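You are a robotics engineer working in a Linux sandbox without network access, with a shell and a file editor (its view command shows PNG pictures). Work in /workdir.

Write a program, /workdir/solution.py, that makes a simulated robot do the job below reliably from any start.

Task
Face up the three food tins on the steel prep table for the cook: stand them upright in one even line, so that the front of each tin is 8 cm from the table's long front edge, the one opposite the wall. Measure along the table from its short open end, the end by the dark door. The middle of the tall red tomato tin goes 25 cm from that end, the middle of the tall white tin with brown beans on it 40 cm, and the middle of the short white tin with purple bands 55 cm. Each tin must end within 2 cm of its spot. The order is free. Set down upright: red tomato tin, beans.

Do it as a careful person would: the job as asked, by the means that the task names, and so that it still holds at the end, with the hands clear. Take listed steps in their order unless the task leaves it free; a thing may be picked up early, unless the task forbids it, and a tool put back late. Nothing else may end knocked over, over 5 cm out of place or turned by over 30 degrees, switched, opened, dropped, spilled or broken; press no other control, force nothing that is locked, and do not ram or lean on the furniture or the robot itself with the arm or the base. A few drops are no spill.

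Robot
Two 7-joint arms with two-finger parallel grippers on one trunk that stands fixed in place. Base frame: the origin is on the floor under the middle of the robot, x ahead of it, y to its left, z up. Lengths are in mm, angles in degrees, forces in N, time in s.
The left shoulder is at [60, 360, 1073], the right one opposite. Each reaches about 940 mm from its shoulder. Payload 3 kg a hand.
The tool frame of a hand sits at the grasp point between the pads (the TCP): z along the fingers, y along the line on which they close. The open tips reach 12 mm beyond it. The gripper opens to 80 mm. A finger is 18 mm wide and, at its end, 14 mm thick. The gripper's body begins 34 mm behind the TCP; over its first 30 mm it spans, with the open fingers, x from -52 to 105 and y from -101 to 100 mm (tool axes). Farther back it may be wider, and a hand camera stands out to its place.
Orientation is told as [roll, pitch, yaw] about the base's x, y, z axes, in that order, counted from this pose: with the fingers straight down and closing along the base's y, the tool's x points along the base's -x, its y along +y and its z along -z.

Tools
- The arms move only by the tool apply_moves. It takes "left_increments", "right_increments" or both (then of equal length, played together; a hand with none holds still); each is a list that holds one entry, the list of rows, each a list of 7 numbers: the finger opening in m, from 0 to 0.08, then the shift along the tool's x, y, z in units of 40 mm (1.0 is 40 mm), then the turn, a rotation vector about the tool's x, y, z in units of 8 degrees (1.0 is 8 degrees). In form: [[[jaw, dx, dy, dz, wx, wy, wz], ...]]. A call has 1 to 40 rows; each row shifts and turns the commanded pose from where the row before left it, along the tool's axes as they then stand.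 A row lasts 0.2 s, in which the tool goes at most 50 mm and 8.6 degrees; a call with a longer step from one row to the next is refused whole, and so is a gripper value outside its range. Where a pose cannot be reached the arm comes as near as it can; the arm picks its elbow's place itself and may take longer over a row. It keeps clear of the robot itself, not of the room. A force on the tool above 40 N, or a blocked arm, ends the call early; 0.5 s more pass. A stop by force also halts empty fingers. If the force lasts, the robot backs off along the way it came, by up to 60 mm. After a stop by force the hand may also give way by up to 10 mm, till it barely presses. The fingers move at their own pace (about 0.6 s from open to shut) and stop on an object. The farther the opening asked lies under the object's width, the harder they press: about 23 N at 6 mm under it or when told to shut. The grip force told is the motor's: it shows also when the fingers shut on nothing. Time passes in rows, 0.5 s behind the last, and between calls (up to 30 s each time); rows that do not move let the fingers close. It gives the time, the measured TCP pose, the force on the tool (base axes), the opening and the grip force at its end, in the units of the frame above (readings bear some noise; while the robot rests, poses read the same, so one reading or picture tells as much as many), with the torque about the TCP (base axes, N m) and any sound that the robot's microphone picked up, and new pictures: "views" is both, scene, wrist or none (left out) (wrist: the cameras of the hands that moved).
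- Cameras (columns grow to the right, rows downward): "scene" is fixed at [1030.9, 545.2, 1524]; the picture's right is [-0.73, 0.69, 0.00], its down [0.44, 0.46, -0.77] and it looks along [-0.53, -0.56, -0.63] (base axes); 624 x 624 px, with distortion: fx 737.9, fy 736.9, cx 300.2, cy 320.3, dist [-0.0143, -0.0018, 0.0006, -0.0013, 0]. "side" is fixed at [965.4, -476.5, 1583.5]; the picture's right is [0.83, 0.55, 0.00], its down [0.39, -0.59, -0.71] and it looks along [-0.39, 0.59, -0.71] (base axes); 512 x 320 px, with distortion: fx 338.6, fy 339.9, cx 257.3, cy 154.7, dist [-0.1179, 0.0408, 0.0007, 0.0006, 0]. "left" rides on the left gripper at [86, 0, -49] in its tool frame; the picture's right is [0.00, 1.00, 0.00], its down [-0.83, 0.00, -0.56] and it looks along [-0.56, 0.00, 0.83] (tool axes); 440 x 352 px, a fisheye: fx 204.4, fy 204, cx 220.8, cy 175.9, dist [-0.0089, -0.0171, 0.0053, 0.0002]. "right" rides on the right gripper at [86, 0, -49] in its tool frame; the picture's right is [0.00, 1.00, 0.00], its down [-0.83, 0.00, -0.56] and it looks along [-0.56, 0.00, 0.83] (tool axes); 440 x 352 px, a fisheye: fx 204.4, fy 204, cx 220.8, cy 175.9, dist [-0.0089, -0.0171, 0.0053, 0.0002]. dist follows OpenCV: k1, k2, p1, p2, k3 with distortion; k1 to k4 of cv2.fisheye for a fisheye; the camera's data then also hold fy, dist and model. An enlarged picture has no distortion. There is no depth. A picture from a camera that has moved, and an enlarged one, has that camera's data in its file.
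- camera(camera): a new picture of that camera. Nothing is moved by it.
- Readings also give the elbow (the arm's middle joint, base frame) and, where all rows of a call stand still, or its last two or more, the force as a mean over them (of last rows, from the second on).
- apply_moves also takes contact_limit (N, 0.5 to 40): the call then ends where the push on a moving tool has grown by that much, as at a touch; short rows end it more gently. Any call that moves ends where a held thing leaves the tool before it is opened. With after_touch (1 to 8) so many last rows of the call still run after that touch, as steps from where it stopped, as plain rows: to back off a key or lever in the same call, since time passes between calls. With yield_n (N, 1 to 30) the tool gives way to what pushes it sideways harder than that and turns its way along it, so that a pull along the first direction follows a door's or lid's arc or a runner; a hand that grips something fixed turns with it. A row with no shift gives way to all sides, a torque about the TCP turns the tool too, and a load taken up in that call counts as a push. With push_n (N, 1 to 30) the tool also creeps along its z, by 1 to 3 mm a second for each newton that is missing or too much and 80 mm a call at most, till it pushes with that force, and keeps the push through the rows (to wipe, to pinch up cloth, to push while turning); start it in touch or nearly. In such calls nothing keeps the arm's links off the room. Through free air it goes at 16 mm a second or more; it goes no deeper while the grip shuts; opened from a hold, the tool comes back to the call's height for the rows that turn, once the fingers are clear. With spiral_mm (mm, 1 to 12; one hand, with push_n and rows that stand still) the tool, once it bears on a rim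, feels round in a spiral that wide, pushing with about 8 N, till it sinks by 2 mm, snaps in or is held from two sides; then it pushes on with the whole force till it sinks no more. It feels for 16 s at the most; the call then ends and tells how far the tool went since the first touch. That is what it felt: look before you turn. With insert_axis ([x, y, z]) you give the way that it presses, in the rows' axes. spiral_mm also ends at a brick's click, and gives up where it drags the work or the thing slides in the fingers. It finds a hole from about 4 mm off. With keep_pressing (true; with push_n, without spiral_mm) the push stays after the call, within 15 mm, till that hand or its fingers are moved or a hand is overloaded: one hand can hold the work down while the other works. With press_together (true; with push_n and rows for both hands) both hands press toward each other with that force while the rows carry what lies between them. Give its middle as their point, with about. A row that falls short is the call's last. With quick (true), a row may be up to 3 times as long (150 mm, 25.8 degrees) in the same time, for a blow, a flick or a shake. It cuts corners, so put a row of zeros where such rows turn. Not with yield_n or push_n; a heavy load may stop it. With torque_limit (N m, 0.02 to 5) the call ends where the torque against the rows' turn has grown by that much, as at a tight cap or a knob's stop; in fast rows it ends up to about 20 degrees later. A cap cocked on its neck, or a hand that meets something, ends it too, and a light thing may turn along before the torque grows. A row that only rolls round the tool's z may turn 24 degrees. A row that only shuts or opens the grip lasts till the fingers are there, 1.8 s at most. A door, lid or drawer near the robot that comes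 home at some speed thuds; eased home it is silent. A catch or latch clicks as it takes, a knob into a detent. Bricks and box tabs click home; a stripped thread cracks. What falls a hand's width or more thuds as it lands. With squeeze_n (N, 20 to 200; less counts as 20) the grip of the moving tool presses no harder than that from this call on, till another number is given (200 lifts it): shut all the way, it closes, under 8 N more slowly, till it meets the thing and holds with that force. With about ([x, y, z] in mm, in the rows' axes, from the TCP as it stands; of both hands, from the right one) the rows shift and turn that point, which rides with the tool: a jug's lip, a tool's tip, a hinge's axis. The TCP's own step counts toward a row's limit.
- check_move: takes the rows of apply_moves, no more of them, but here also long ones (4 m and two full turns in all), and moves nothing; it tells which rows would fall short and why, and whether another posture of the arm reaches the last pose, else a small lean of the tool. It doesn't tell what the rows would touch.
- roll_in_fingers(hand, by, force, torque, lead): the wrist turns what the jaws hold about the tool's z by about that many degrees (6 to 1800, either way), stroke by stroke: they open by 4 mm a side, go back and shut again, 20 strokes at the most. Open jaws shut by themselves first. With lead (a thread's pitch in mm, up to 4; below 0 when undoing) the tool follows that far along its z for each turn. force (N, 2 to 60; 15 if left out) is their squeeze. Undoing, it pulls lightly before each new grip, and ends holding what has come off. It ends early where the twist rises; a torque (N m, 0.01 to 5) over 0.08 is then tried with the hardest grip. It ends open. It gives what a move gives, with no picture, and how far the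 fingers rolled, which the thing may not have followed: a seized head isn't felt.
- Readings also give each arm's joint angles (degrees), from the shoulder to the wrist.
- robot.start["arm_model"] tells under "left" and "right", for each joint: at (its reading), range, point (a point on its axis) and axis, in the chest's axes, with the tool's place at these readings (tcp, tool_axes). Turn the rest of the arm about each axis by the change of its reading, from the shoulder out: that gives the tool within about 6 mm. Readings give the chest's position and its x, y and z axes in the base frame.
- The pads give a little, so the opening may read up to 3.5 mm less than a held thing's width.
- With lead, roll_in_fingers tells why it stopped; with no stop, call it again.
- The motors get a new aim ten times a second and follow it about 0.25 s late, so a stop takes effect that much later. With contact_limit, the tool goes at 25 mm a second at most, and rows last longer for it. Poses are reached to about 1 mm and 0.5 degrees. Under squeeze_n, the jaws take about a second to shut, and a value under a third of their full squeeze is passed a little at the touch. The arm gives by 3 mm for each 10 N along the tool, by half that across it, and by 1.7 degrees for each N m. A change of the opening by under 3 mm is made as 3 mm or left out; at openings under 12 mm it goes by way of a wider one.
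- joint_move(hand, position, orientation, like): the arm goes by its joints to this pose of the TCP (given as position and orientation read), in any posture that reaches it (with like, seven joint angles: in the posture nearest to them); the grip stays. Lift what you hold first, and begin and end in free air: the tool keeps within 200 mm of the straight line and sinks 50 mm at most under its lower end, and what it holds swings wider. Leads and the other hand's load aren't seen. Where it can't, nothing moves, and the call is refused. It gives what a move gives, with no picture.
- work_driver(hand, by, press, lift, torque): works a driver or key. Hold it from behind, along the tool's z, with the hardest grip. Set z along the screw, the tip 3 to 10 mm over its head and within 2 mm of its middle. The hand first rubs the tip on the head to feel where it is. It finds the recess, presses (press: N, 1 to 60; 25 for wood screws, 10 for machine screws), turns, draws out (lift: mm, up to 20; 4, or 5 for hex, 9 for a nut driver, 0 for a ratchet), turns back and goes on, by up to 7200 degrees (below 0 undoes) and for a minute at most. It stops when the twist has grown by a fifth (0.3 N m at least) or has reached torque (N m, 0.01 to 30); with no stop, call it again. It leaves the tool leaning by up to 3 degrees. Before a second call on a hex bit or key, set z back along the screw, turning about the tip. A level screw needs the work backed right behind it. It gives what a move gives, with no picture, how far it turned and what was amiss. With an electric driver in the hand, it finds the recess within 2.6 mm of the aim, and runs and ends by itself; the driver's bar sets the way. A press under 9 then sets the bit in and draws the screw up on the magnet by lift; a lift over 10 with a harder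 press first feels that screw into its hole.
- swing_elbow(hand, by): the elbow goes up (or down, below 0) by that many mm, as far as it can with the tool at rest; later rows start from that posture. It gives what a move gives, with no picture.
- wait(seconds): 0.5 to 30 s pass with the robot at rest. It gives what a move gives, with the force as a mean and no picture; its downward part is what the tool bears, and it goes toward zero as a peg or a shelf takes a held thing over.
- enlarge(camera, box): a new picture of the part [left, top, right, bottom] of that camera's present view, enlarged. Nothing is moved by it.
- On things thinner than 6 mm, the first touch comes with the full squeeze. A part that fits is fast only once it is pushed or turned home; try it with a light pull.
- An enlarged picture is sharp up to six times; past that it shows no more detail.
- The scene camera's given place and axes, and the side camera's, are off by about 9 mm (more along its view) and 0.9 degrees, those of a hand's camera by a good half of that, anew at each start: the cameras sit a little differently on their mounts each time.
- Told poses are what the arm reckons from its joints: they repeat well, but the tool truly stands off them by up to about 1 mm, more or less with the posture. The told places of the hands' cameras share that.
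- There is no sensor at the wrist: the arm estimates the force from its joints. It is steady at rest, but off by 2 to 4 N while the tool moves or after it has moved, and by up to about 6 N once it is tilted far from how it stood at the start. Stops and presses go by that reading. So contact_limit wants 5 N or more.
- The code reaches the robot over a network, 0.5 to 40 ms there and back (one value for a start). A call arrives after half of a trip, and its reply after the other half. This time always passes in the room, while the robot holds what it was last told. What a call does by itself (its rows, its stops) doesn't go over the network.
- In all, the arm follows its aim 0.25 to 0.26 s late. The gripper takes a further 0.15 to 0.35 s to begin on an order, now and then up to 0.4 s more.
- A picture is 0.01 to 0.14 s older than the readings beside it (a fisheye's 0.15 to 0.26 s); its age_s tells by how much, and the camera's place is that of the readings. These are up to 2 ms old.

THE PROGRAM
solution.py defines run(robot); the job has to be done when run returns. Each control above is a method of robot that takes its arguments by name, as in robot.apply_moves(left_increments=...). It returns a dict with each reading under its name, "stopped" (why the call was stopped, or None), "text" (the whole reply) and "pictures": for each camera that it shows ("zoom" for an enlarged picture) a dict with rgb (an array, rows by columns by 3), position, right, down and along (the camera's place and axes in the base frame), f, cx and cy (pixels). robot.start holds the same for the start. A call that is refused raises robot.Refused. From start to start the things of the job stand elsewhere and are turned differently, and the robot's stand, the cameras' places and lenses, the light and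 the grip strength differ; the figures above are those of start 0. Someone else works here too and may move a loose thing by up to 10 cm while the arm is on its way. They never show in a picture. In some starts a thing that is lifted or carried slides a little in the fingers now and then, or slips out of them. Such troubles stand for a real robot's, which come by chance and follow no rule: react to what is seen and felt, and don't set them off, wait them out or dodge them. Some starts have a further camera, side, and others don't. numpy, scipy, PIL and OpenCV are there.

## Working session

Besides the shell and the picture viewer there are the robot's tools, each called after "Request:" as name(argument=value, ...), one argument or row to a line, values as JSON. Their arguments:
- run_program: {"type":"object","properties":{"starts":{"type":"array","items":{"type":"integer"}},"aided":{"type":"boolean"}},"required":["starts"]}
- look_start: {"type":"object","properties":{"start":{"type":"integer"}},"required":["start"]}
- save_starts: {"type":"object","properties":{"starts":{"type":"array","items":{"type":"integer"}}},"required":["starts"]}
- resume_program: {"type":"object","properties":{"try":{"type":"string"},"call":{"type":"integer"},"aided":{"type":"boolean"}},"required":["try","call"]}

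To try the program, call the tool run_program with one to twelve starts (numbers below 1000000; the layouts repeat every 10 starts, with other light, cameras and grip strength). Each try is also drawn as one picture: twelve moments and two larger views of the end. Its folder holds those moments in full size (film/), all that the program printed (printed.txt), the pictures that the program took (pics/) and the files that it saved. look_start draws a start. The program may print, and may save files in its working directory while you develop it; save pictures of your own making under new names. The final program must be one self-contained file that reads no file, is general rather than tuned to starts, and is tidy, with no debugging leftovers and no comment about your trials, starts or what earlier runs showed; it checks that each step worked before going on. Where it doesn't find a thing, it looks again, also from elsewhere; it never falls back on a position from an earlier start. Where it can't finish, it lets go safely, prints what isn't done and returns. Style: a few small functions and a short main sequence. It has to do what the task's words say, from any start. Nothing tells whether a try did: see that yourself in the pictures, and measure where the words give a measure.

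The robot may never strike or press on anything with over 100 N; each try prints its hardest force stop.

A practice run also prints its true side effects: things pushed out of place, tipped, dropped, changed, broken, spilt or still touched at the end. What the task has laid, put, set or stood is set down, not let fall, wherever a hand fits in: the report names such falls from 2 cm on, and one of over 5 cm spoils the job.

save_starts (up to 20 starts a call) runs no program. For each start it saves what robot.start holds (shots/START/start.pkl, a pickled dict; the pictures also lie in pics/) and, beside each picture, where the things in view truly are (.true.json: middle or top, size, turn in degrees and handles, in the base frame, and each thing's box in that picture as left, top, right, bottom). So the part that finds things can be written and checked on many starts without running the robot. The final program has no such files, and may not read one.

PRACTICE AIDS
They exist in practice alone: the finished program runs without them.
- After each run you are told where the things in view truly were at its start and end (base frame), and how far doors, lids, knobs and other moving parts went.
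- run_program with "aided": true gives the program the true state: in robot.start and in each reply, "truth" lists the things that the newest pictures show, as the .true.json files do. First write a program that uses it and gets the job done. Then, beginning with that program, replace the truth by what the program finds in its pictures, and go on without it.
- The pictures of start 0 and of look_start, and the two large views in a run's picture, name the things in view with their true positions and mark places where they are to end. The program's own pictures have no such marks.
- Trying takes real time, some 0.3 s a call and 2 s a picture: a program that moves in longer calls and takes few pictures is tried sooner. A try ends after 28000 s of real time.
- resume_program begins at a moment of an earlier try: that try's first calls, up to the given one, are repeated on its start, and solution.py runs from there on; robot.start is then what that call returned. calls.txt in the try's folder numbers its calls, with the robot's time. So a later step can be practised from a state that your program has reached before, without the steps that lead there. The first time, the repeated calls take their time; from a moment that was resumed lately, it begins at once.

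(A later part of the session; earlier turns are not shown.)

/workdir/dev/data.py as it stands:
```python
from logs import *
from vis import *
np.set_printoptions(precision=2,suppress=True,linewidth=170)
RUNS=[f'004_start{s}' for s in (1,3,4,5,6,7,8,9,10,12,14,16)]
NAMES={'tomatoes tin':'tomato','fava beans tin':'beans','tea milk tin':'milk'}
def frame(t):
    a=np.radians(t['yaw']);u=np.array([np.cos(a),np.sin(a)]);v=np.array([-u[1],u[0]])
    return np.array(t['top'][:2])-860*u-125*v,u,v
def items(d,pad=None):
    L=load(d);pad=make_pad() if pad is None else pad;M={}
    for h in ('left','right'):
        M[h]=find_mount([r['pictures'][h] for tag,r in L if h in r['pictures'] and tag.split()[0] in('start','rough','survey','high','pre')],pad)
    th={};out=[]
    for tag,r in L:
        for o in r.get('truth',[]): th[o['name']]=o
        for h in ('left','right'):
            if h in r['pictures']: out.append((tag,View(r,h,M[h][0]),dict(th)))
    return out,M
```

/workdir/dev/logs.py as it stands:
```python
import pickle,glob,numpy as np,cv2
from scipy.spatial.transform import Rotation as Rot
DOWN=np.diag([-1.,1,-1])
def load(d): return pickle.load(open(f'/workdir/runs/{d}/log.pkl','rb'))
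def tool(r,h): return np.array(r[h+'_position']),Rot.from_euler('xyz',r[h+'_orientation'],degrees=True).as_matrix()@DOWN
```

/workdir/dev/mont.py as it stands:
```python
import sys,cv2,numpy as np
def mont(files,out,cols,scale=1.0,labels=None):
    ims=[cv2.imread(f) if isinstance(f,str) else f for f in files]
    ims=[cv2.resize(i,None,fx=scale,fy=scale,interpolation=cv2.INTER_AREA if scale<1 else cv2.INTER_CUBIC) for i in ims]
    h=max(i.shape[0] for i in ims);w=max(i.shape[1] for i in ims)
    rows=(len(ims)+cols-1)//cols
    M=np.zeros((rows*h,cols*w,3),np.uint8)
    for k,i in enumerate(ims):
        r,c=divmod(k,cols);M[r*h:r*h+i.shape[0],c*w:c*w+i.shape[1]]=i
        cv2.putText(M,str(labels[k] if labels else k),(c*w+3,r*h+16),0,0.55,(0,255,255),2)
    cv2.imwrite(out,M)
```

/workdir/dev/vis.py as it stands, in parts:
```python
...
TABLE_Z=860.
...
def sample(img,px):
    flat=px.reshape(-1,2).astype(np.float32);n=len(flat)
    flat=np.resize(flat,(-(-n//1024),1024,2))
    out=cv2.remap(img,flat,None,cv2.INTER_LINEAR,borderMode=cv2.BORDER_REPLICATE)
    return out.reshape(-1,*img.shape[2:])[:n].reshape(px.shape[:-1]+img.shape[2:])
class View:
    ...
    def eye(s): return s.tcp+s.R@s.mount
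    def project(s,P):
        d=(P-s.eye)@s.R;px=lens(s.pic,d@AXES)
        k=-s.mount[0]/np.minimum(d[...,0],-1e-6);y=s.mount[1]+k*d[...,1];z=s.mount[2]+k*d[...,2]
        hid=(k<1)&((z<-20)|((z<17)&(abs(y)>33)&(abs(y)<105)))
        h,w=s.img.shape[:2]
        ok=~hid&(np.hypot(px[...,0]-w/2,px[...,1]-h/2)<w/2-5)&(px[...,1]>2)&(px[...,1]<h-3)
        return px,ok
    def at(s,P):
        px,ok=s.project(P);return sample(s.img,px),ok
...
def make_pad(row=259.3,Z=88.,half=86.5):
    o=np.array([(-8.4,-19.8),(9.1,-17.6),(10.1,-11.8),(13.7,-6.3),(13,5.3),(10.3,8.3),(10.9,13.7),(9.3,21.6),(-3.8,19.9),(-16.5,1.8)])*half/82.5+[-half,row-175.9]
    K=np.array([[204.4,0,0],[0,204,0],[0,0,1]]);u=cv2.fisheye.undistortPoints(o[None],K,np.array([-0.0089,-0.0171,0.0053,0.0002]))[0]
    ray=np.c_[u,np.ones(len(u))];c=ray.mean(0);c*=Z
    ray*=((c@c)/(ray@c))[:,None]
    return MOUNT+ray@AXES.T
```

View /workdir/dev/m.png

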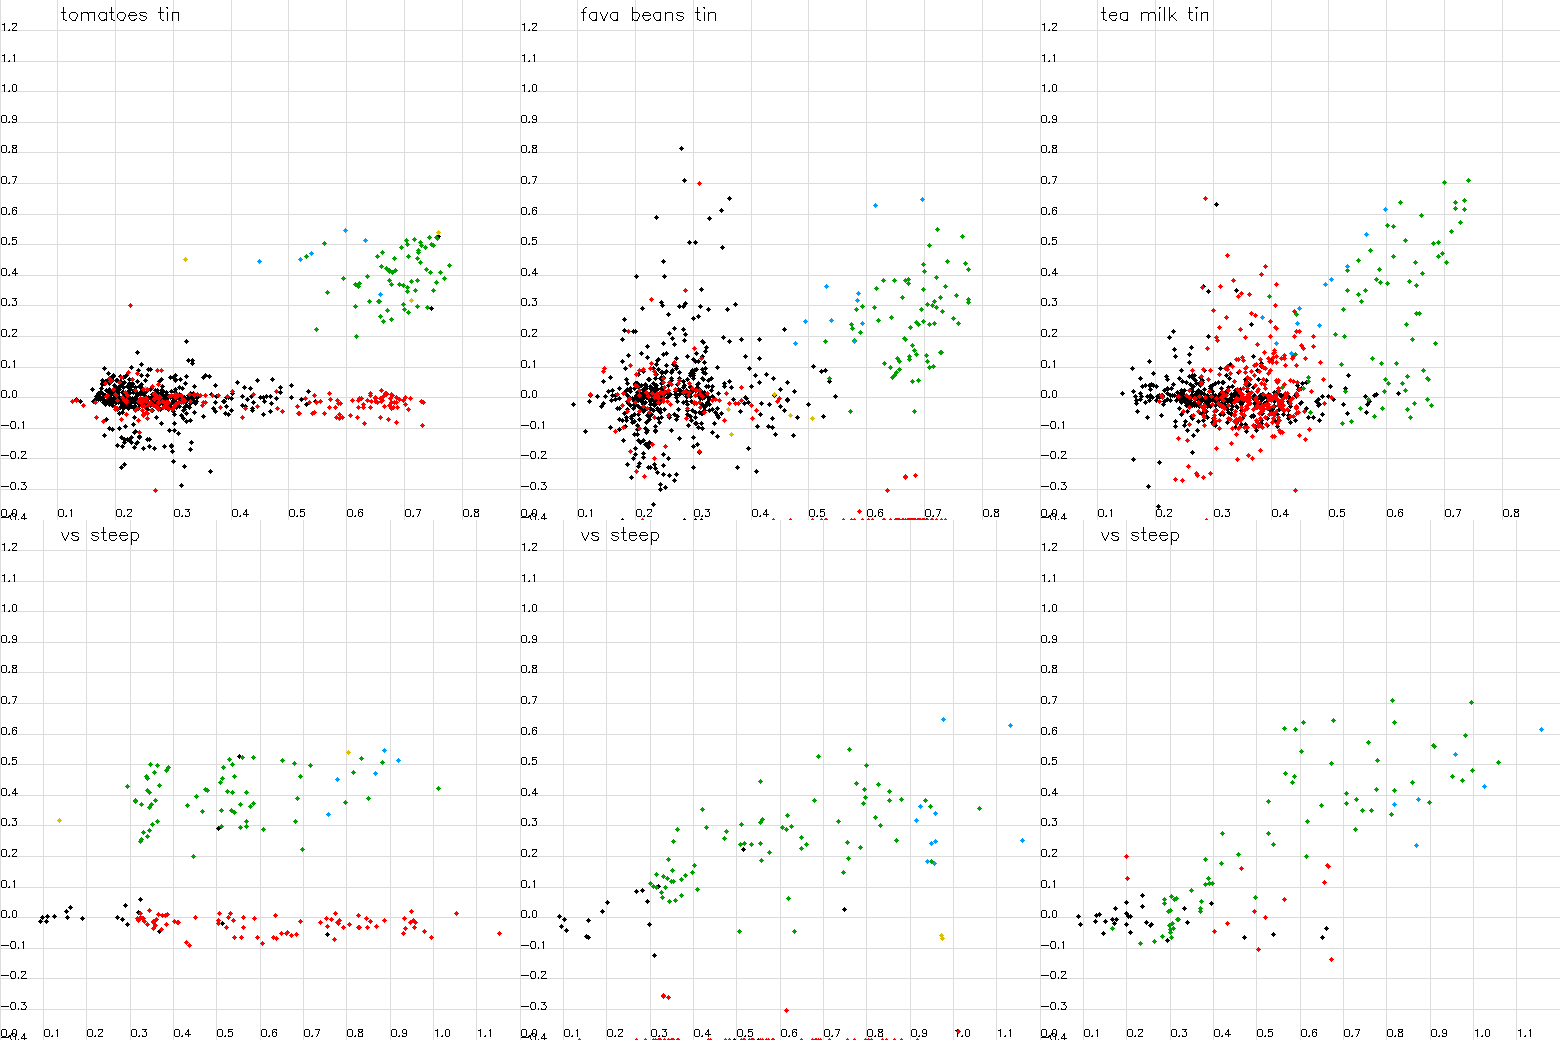

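```bash
cd /workdir/dev; cat > tab.py <<'E'
import numpy as np, cv2
from vis import *
from scipy.ndimage import gaussian_filter1d, uniform_filter1d
class Frame:
    def __init__(s,corner,yaw):
        s.corner,s.yaw=np.array(corner,float),yaw
        a=np.radians(yaw);s.axes=np.array([[np.sin(a),-np.cos(a)],[np.cos(a),np.sin(a)]])
    def point(s,u,v,h=0):
        u,v,h=np.broadcast_arrays(u,v,h)
        return np.concatenate([s.corner+np.stack([u,v],-1)@s.axes,TABLE_Z+h[...,None]],-1)
def corner_at(views,frame,us,vs,L=(650,320)):
    step=us[1]-us[0];P=frame.point(us[:,None],vs);E=np.zeros((2,len(us),len(vs)));N=E+1e-3
    for v in views:
        col,ok=v.at(P);f=2*col[...,2]-col[...,0]
        ok=cv2.erode(ok.astype(np.uint8),np.ones((5,5)))
        for k in (0,1):
            d=gaussian_filter1d(gaussian_filter1d(f,2,axis=1-k),1.3,axis=k,order=1)
            E[k]+=np.tanh(d/.06)*ok;N[k]+=ok
    E/=np.maximum(N,1)
    def run(e,n,ax):
        n=int(n/step);return uniform_filter1d(e,n,axis=ax,origin=-(n//2),mode='constant')
    front,end=run(E[1],L[0],0),run(E[0],L[1],1)
    s=front+end;i,j=np.unravel_index(s.argmax(),s.shape)
    return s[i,j],front[i,j],end[i,j],Frame(frame.point(us[i],vs[j])[:2],frame.yaw)
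def rough(views):
    g=np.arange(-700,700,8.)
    return max((corner_at(views,Frame((550,100),y),g,g) for y in np.arange(-70,71,2.)),key=lambda r:r[0])
def fine(views,f,span=4,st=.25):
    return max((corner_at(views,Frame(f.corner,f.yaw+y),np.arange(-70,650,2.),np.arange(-70,330,2.),(600,280)) for y in np.arange(-span,span+.01,st)),key=lambda r:r[0])
E
cat > t5.py <<'E'
import pickle,cv2,time
from data import *
from tab import *
from multiprocessing import Pool
C=pickle.load(open('cache.pkl','rb'))
def one(run):
    it,M=C[run];c,u,v=frame(it[-1][2]['front of the prep table']);T=Frame(c,np.degrees(np.arctan2(v[1],v[0])))
    out=run
    def show(r): return f" | {r[1]:.2f} {r[2]:.2f} {((r[3].corner-c)@T.axes.T).round(0)} {r[3].yaw-T.yaw:.1f}"
    V=lambda t:[v for tag,v,_ in it if tag==t]
    t=time.time()
    for vs in (V('start'),V('rough')[:1],V('rough')):
        r=rough(vs);out+=show(r)
    t1=time.time()
    r=fine(V('survey')[:2],r[3]);out+=show(r)
    return out+f' {t1-t:.1f} {time.time()-t1:.1f}'
if __name__=='__main__':
    cv2.setNumThreads(1)
    with Pool(2) as P: print('\n'.join(P.map(one,list(C))))
E
time OMP_NUM_THREADS=1 python t5.py
```

```text
004_start1 | 0.35 0.95 [683. 526.] -85.0 | 0.99 0.99 [ 6. -0.] 1.0 | 0.97 0.99 [2. 3.] -1.0 | 0.98 0.79 [8. 1.] 0.2 1.4 0.6
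004_start3 | 0.32 0.94 [645. 511.] -81.0 | 0.87 0.73 [10. 16.] -1.0 | 0.92 0.70 [10.  8.] -1.0 | 0.95 0.80 [4. 0.] 0.2 1.3 0.7
004_start4 | 0.37 0.90 [597. 530.] -89.0 | 0.99 0.99 [ 2. 11.] -1.0 | 0.94 0.99 [-6.  3.] -1.0 | 0.98 0.88 [0. 1.] 0.2 1.5 0.6
004_start5 | 0.95 0.87 [  7. -14.] 2.0 | 0.97 0.68 [ 15. -14.] 2.0 | 0.98 0.75 [-10.   0.] -0.0 | 0.97 0.87 [6. 4.] -0.0 1.3 0.7
004_start6 | 0.97 0.64 [6. 2.] -0.0 | 0.64 1.00 [-2. 10.] -0.0 | 0.97 0.99 [6. 2.] -0.0 | 0.92 0.45 [14.  0.] 0.5 1.4 0.7
004_start7 | 0.53 0.77 [632. 560.] 7.0 | 0.99 0.98 [ 9. 14.] -1.0 | 0.97 0.97 [1. 6.] -1.0 | 0.98 0.86 [3. 4.] -0.0 1.4 0.7
004_start8 | 0.35 0.74 [ 35. 514.] 25.0 | 0.99 1.00 [ 9. 12.] -1.0 | 0.98 0.94 [1. 4.] -1.0 | 0.97 0.79 [ 7. -2.] 0.5 1.4 0.7
004_start9 | 0.94 0.41 [442.   1.] 1.0 | 0.94 0.86 [12. 14.] -1.0 | 0.93 0.85 [11.  6.] -1.0 | 0.95 0.85 [5. 2.] -0.0 1.4 0.7
004_start10 | 0.89 0.86 [ 15. -18.] 2.0 | 0.96 0.71 [ 8. -2.] -0.0 | 0.92 0.90 [ 8. -2.] -0.0 | 0.89 0.91 [4. 2.] 0.2 1.5 0.7
004_start12 | 0.48 0.94 [695. 521.] -83.0 | 0.92 0.83 [12. 14.] -1.0 | 0.93 0.79 [18. -7.] 1.0 | 0.95 0.87 [6. 3.] -0.0 1.4 0.7
004_start14 | 0.41 0.96 [597. 522.] -89.0 | 0.99 0.99 [2. 3.] -1.0 | 0.96 0.99 [2. 3.] -1.0 | 0.98 0.86 [2. 3.] -0.5 1.4 0.7
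004_start16 | 0.39 1.00 [-37. 594.] 16.0 | 0.67 1.00 [-2. 10.] -0.0 | 0.97 0.99 [6. 2.] -0.0 | 0.94 0.69 [10.  2.] -0.0 1.3 0.6
real	0m13.242s
user	0m21.094s
sys	0m4.157s
```

```bash
cd /workdir/dev; cat > t6.py <<'E'
import pickle,cv2,time
from data import *
from tab import *
from mont import mont
C=pickle.load(open('cache.pkl','rb'))
ims=[];lab=[]
for run in ['004_start1','004_start5','004_start6','004_start16','004_start8']:
    it,M=C[run];c,u,v=frame(it[-1][2]['front of the prep table']);T=Frame(c,np.degrees(np.arctan2(v[1],v[0])))
    for vw in [v for tag,v,_ in it if tag=='survey'][:2]:
        P=T.point(np.arange(-70,280,1.)[None],np.arange(330,-70,-1.)[:,None])
        px,ok=vw.project(P);im=sample(vw.pic['rgb'],px)[...,::-1].copy();im[~ok]//=3
        im[::8,70]=(0,0,255);im[330,::8]=(0,0,255);ims.append(im);lab.append(run[4:]+str(((vw.eye[:2]-c)@T.axes.T).round()))
mont(ims[::2]+ims[1::2],'m.png',5,1,lab[::2]+lab[1::2])
E
python t6.py
```

```text
(no output)
```

View /workdir/dev/m.png

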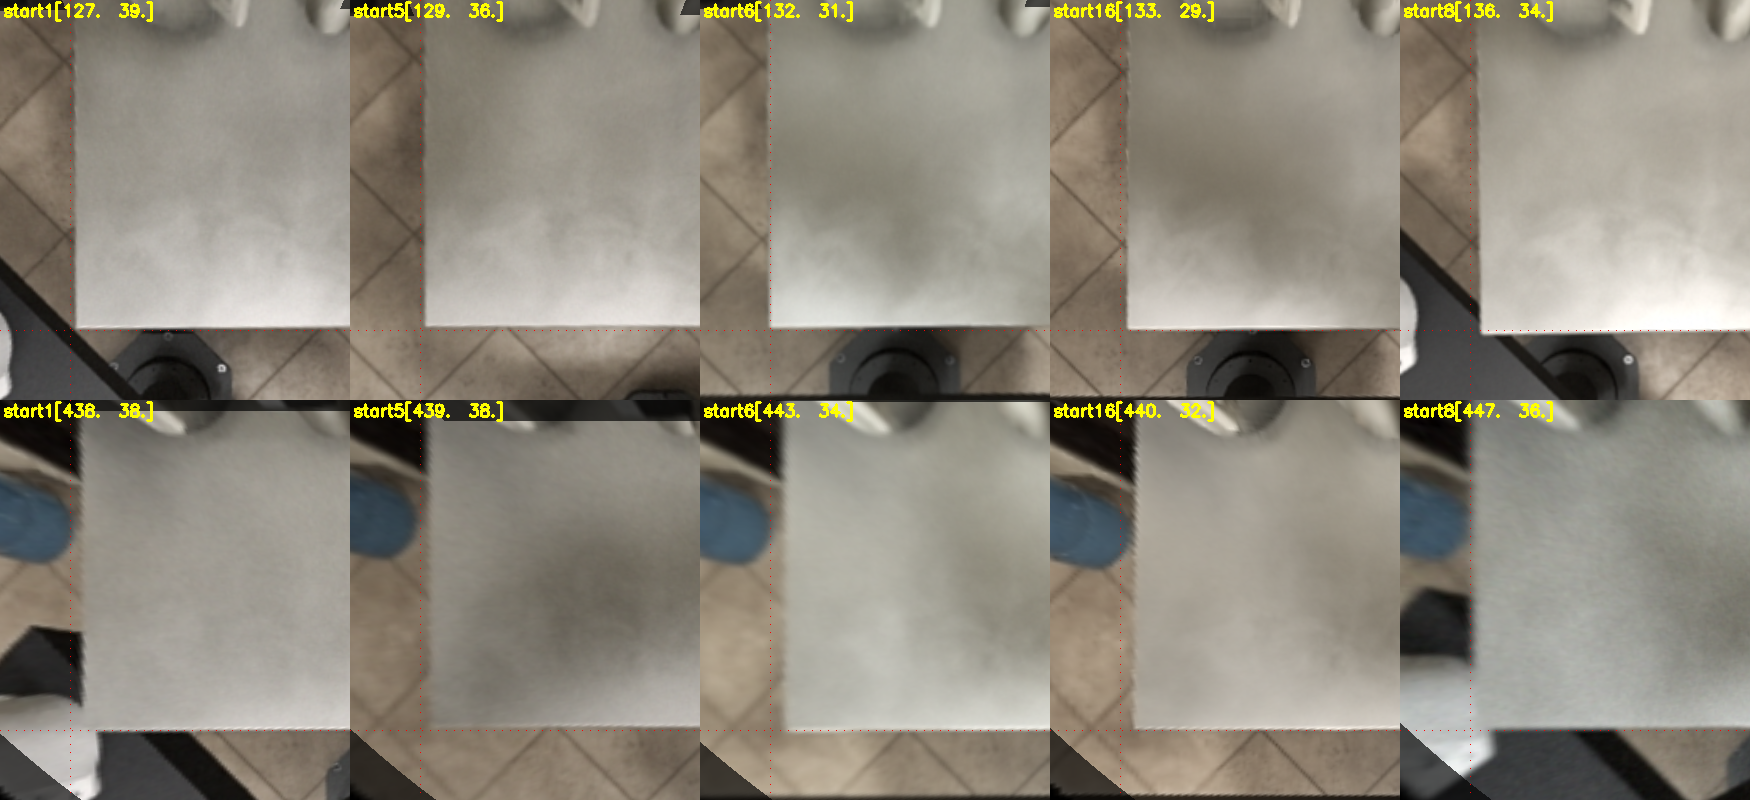

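```bash
cd /workdir/dev; python - <<'E'
from vis import *
np.set_printoptions(precision=1,suppress=True)
print(make_pad().round(1).tolist())
import pickle
L=pickle.load(open('/workdir/runs/004_start1/log.pkl','rb'))
r=L[0][1]
print(r['arm_model']['left'] if 'arm_model' in r else r.keys())
print({k:v for k,v in r['pictures']['left'].items() if k!='rgb'})
E
cat /workdir/runs/004_start1/calls.txt | head -20; grep -h "^pre\|^down\|^shut\|^set" /workdir/runs/004_start{1,5}/printed.txt | cut -c1-250
```

```text
[[9.7, -47.2, 7.9], [6.7, -38.4, 9.9], [4.9, -37.7, 7.4], [2.9, -35.8, 5.5], [-0.3, -35.8, 0.1], [-0.7, -37.0, -1.7], [-2.3, -36.7, -4.1], [-4.3, -37.3, -8.0], [-2.0, -43.7, -9.3], [4.8, -50.3, -3.1]]
{'at': [8.19, 2.43, 6.15, 109.69, -0.29, 67.9, 14.45], 'range': [[-164.0, 164.0], [-99.0, 99.0], [-164.0, 164.0], [6.0, 174.0], [-164.0, 164.0], [-33.0, 179.0], [-209.0, 119.0]], 'point': [[60.0, 360.0, 0.0], [60.0, 360.0, 0.0], [73.3, 358.1, 315.7], [153.1, 337.7, 312.2], [527.8, 241.6, 244.1], [527.8, 241.6, 244.1], [613.0, 219.7, 137.1]], 'axis': [[0.0, 0.0, -1.0], [0.1425, 0.9898, 0.0], [-0.042, 0.006, -0.9991], [0.2476, 0.9689, -0.0045], [-0.8972, 0.231, 0.3764], [0.2494, 0.9684, 0.0001], [0.0002, -0.0002, 1.0]], 'slides': [False, False, False, False, False, False, False], 'tcp': [613.0, 219.7, 37.1], 'tool_axes': [[-1.0, -0.0002, 0.0002], [-0.0002, 1.0, 0.0002], [-0.0002, 0.0002, -1.0]]}
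{'position': array([ 526.6,  221.1, 1159.2]), 'right': array([-0.,  1.,  0.]), 'down': array([0.8, 0. , 0.6]), 'along': array([ 0.6,  0. , -0.8]), 'f': 204.4, 'cx': 220.8, 'cy': 175.9, 'fy': 204.0, 'dist': array([-0., -0.,  0.,  0.]), 'model': 'fisheye', 'age_s': 0.215}
1 1.2 s apply_moves
2 2.3 s apply_moves
3 5.1 s apply_moves
4 7.8 s apply_moves
5 10.7 s apply_moves
6 13.7 s apply_moves
7 16.6 s apply_moves
8 19.5 s apply_moves
9 22.4 s apply_moves
10 24.6 s apply_moves
11 28.9 s apply_moves
12 32.8 s apply_moves
13 34.5 s apply_moves
14 35.5 s apply_moves
15 36.5 s apply_moves
16 40.6 s apply_moves
17 45.9 s apply_moves
18 46.9 s apply_moves
19 50.2 s apply_moves
20 51.8 s apply_moves
pre tomatoes tin right t 35.5 err [ 0.   0.  -0.5] [-0.2  0.2  0.4] None [-1.1, -0.2, 0.4] [-0.23, 0.07, -0.06] 79.9 0.0 [23.2, 47.4, 1.5, 57.8, -1.3, 72.0, 0.2]
pre tomatoes tin left t 46.9 err [-0.4 -0.7  0.9] [ 0.1  0.2 -0. ] None [-0.6, 0.1, -0.5] [-0.06, -0.14, 0.04] 79.9 0.0 [16.7, 50.1, 12.7, 61.1, -12.8, 45.8, 5.5]
down tomatoes tin left t 50.2 err [0.  0.4 0.5] [ 0.1  0.2 -0. ] None [1.2, -0.3, -0.7] [-0.01, 0.06, 0.0] 79.9 0.1 [16.7, 52.8, 12.0, 63.5, -13.3, 40.8, 6.0]
shut tomatoes tin left t 51.8 err [-0.1 -0.2 -0.7] [-0.3 -0.6  0. ] None [1.0, 1.2, -1.3] [-0.18, 0.11, -0.07] 73.4 34.8 [16.7, 53.2, 12.2, 62.6, -13.1, 41.9, 5.6]
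set tomatoes tin left t 62.5 err [ 0.4 -0.1  6. ] [-0.   0.2 -0.1] stopped in row 11 (left hand): the force on the tool changed by as much as was asked; the commanded pose now lies on the row's line, as far along as the tool got [-1.3, 0.9, -4.1] [-0
pre fava beans tin left t 67.8 err [ 0.7 -0.8 -0.1] [ 0.   0.  -0.2] None [0.1, 0.2, 0.5] [0.03, -0.02, 0.05] 79.9 0.0 [17.7, 23.8, 7.3, 96.2, -3.4, 60.2, 2.0]
down fava beans tin left t 70.8 err [1.6 0.1 0.3] [ 0.   0.  -0.2] None [-0.2, 0.9, 1.5] [-0.07, -0.13, 0.09] 79.9 0.1 [17.8, 28.0, 7.0, 99.2, -4.1, 53.0, 2.3]
shut fava beans tin left t 72.4 err [-0.8 -0.2 -0.5] [ 0.2 -0.   0. ] None [0.0, -0.1, 1.4] [0.04, -0.1, 0.09] 73.8 34.8 [17.9, 27.9, 6.9, 99.5, -4.3, 52.9, 2.4]
set fava beans tin left t 78.0 err [1.  0.1 6.2] [0.2 0.1 0.1] stopped in row 11 (left hand): the force on the tool changed by as much as was asked; the commanded pose now lies on the row's line, as far along as the tool got [2.0, 0.5, -3.6] [-0.06, 
pre tea milk tin right t 89.5 err [ 0.5  0.1 -0.9] [0.1 0.2 0.2] None [-0.3, -1.0, -0.7] [-0.05, 0.17, 0.0] 79.9 0.1 [16.1, 49.8, -4.4, 63.9, 4.2, 52.9, -2.0]
down tea milk tin right t 92.2 err [-0.1 -0.4 -0.7] [0.1 0.2 0.2] None [-2.8, -0.5, 0.7] [0.06, -0.11, 0.01] 79.9 0.1 [17.3, 53.6, -6.1, 65.4, 6.4, 47.7, -3.1]
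shut tea milk tin right t 93.9 err [0.  0.  0.1] [0. 0. 0.] None [-2.9, -0.4, 0.6] [0.07, -0.11, -0.01] 61.2 35.4 [17.3, 53.6, -6.1, 65.5, 6.4, 47.7, -3.1]
set tea milk tin right t 100.5 err [1.2 0.4 5.3] [0.  0.2 0.2] stopped in row 11 (right hand): the force on the tool changed by as much as was asked; the commanded pose now lies on the row's line, as far along as the tool got [1.0, -0.6, -0.9] [-0.02
pre tomatoes tin left t 41.1 err [ 0.9 -1.1 -1.1] [-0.   0.1 -0.2] None [-1.4, -0.1, -0.2] [-0.02, -0.22, -0.03] 79.9 0.2 [38.0, 48.1, 2.8, 60.5, -2.4, 56.4, 0.8]
pre tomatoes tin left t 44.3 err [ 0.   0.5 -0.2] [-0.2  0.1  0.1] None [-3.6, -1.1, -0.1] [0.04, -0.32, 0.0] 79.9 0.1 [32.8, 49.1, 1.8, 61.6, -1.5, 46.3, 0.6]
down tomatoes tin left t 46.8 err [-0.1  0.4  0.5] [ 0.3  0.2 -0.1] None [-1.1, 0.8, 0.3] [0.05, -0.04, -0.07] 79.9 0.0 [33.1, 51.9, 1.5, 64.0, -2.0, 41.1, 1.0]
shut tomatoes tin left t 48.4 err [ 0.2  0.2 -0.4] [-0.1  0.  -0. ] None [-1.7, 0.7, -0.1] [0.08, -0.15, -0.08] 73.4 43.0 [33.1, 51.9, 1.5, 64.0, -2.0, 41.1, 0.9]
pre tomatoes tin left t 59.6 err [1.1 0.1 0. ] [-0.  -0.1  0.1] None [-2.5, 0.2, 2.4] [0.03, -0.33, -0.02] 79.5 0.1 [29.7, 17.5, -3.5, 105.4, 1.3, 57.2, -0.8]
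down tomatoes tin left t 62.7 err [-0.2  0.3 -0.6] [-0.  -0.1  0.1] None [-2.4, -0.8, 1.4] [0.04, -0.3, 0.04] 79.5 0.1 [29.4, 22.0, -3.0, 108.7, 1.5, 49.5, -0.9]
shut tomatoes tin left t 64.3 err [ 0.  -0.2  0.1] [0.1 0.  0. ] None [-3.3, -0.5, 1.2] [0.0, -0.39, 0.03] 73.2 42.7 [29.5, 22.0, -3.1, 108.8, 1.4, 49.4, -0.8]
set tomatoes tin left t 73.8 err [0.  0.3 5.6] [ 0.1  0.  -0. ] stopped in row 11 (left hand): the force on the tool changed by as much as was asked; the commanded pose now lies on the row's line, as far along as the tool got [-1.2, -1.6, -1.3] [0.14
pre fava beans tin left t 80.2 err [ 0.7  0.4 -0.6] [ 0.4 -0.2 -0.1] None [-2.2, -0.3, 1.2] [-0.07, -0.16, 0.03] 79.9 0.2 [21.8, 38.1, -7.6, 73.3, 4.6, 69.1, -2.4]
down fava beans tin left t 83.1 err [ 0.   1.  -0.2] [-0.3  0.   0.4] None [-3.1, 2.8, 1.5] [-0.46, -0.36, 0.0] 79.9 0.0 [21.3, 41.0, -6.9, 77.6, 5.4, 61.7, -2.5]
shut fava beans tin left t 84.8 err [-0.4 -0.8  0.1] [0. 0. 0.] None [-3.6, 2.7, 1.7] [-0.49, -0.43, -0.06] 73.8 43.3 [21.4, 40.9, -6.9, 77.8, 5.4, 61.6, -2.5]
set fava beans tin left t 90.7 err [-0.2 -0.1  5.8] [-0.2  0.   0.1] stopped in row 11 (left hand): the force on the tool changed by as much as was asked; the commanded pose now lies on the row's line, as far along as the tool got [-1.6, -1.4, -2.5] 
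pre tea milk tin right t 101.0 err [ 0.1 -0.4  1.2] [0.1 0.1 0.1] None [1.7, 0.6, -0.9] [0.0, 0.28, 0.0] 79.9 0.0 [15.0, 18.4, -7.0, 111.5, 3.0, 50.2, -2.1]
down tea milk tin right t 104.8 err [ 0.1 -0.1 -0.1] [0.1 0.1 0.1] None [-0.1, 1.3, 0.1] [-0.05, -0.04, 0.07] 79.9 0.0 [14.4, 24.2, -6.3, 113.2, 3.9, 42.7, -2.7]
shut tea milk tin right t 106.4 err [0.1 0.4 0. ] [-0.1 -0.1 -0. ] None [-0.2, 3.2, -0.5] [-0.25, -0.07, 0.19] 61.6 43.4 [14.5, 24.3, -6.4, 113.0, 3.8, 42.9, -2.5]
set tea milk tin right t 113.2 err [ 0.7 -0.1  5.9] [-0.1 -0.  -0.3] stopped in row 10 (right hand): the force on the tool changed by as much as was asked; the commanded pose now lies on the row's line, as far along as the tool got [0.4, 1.6, -0.8] [
```

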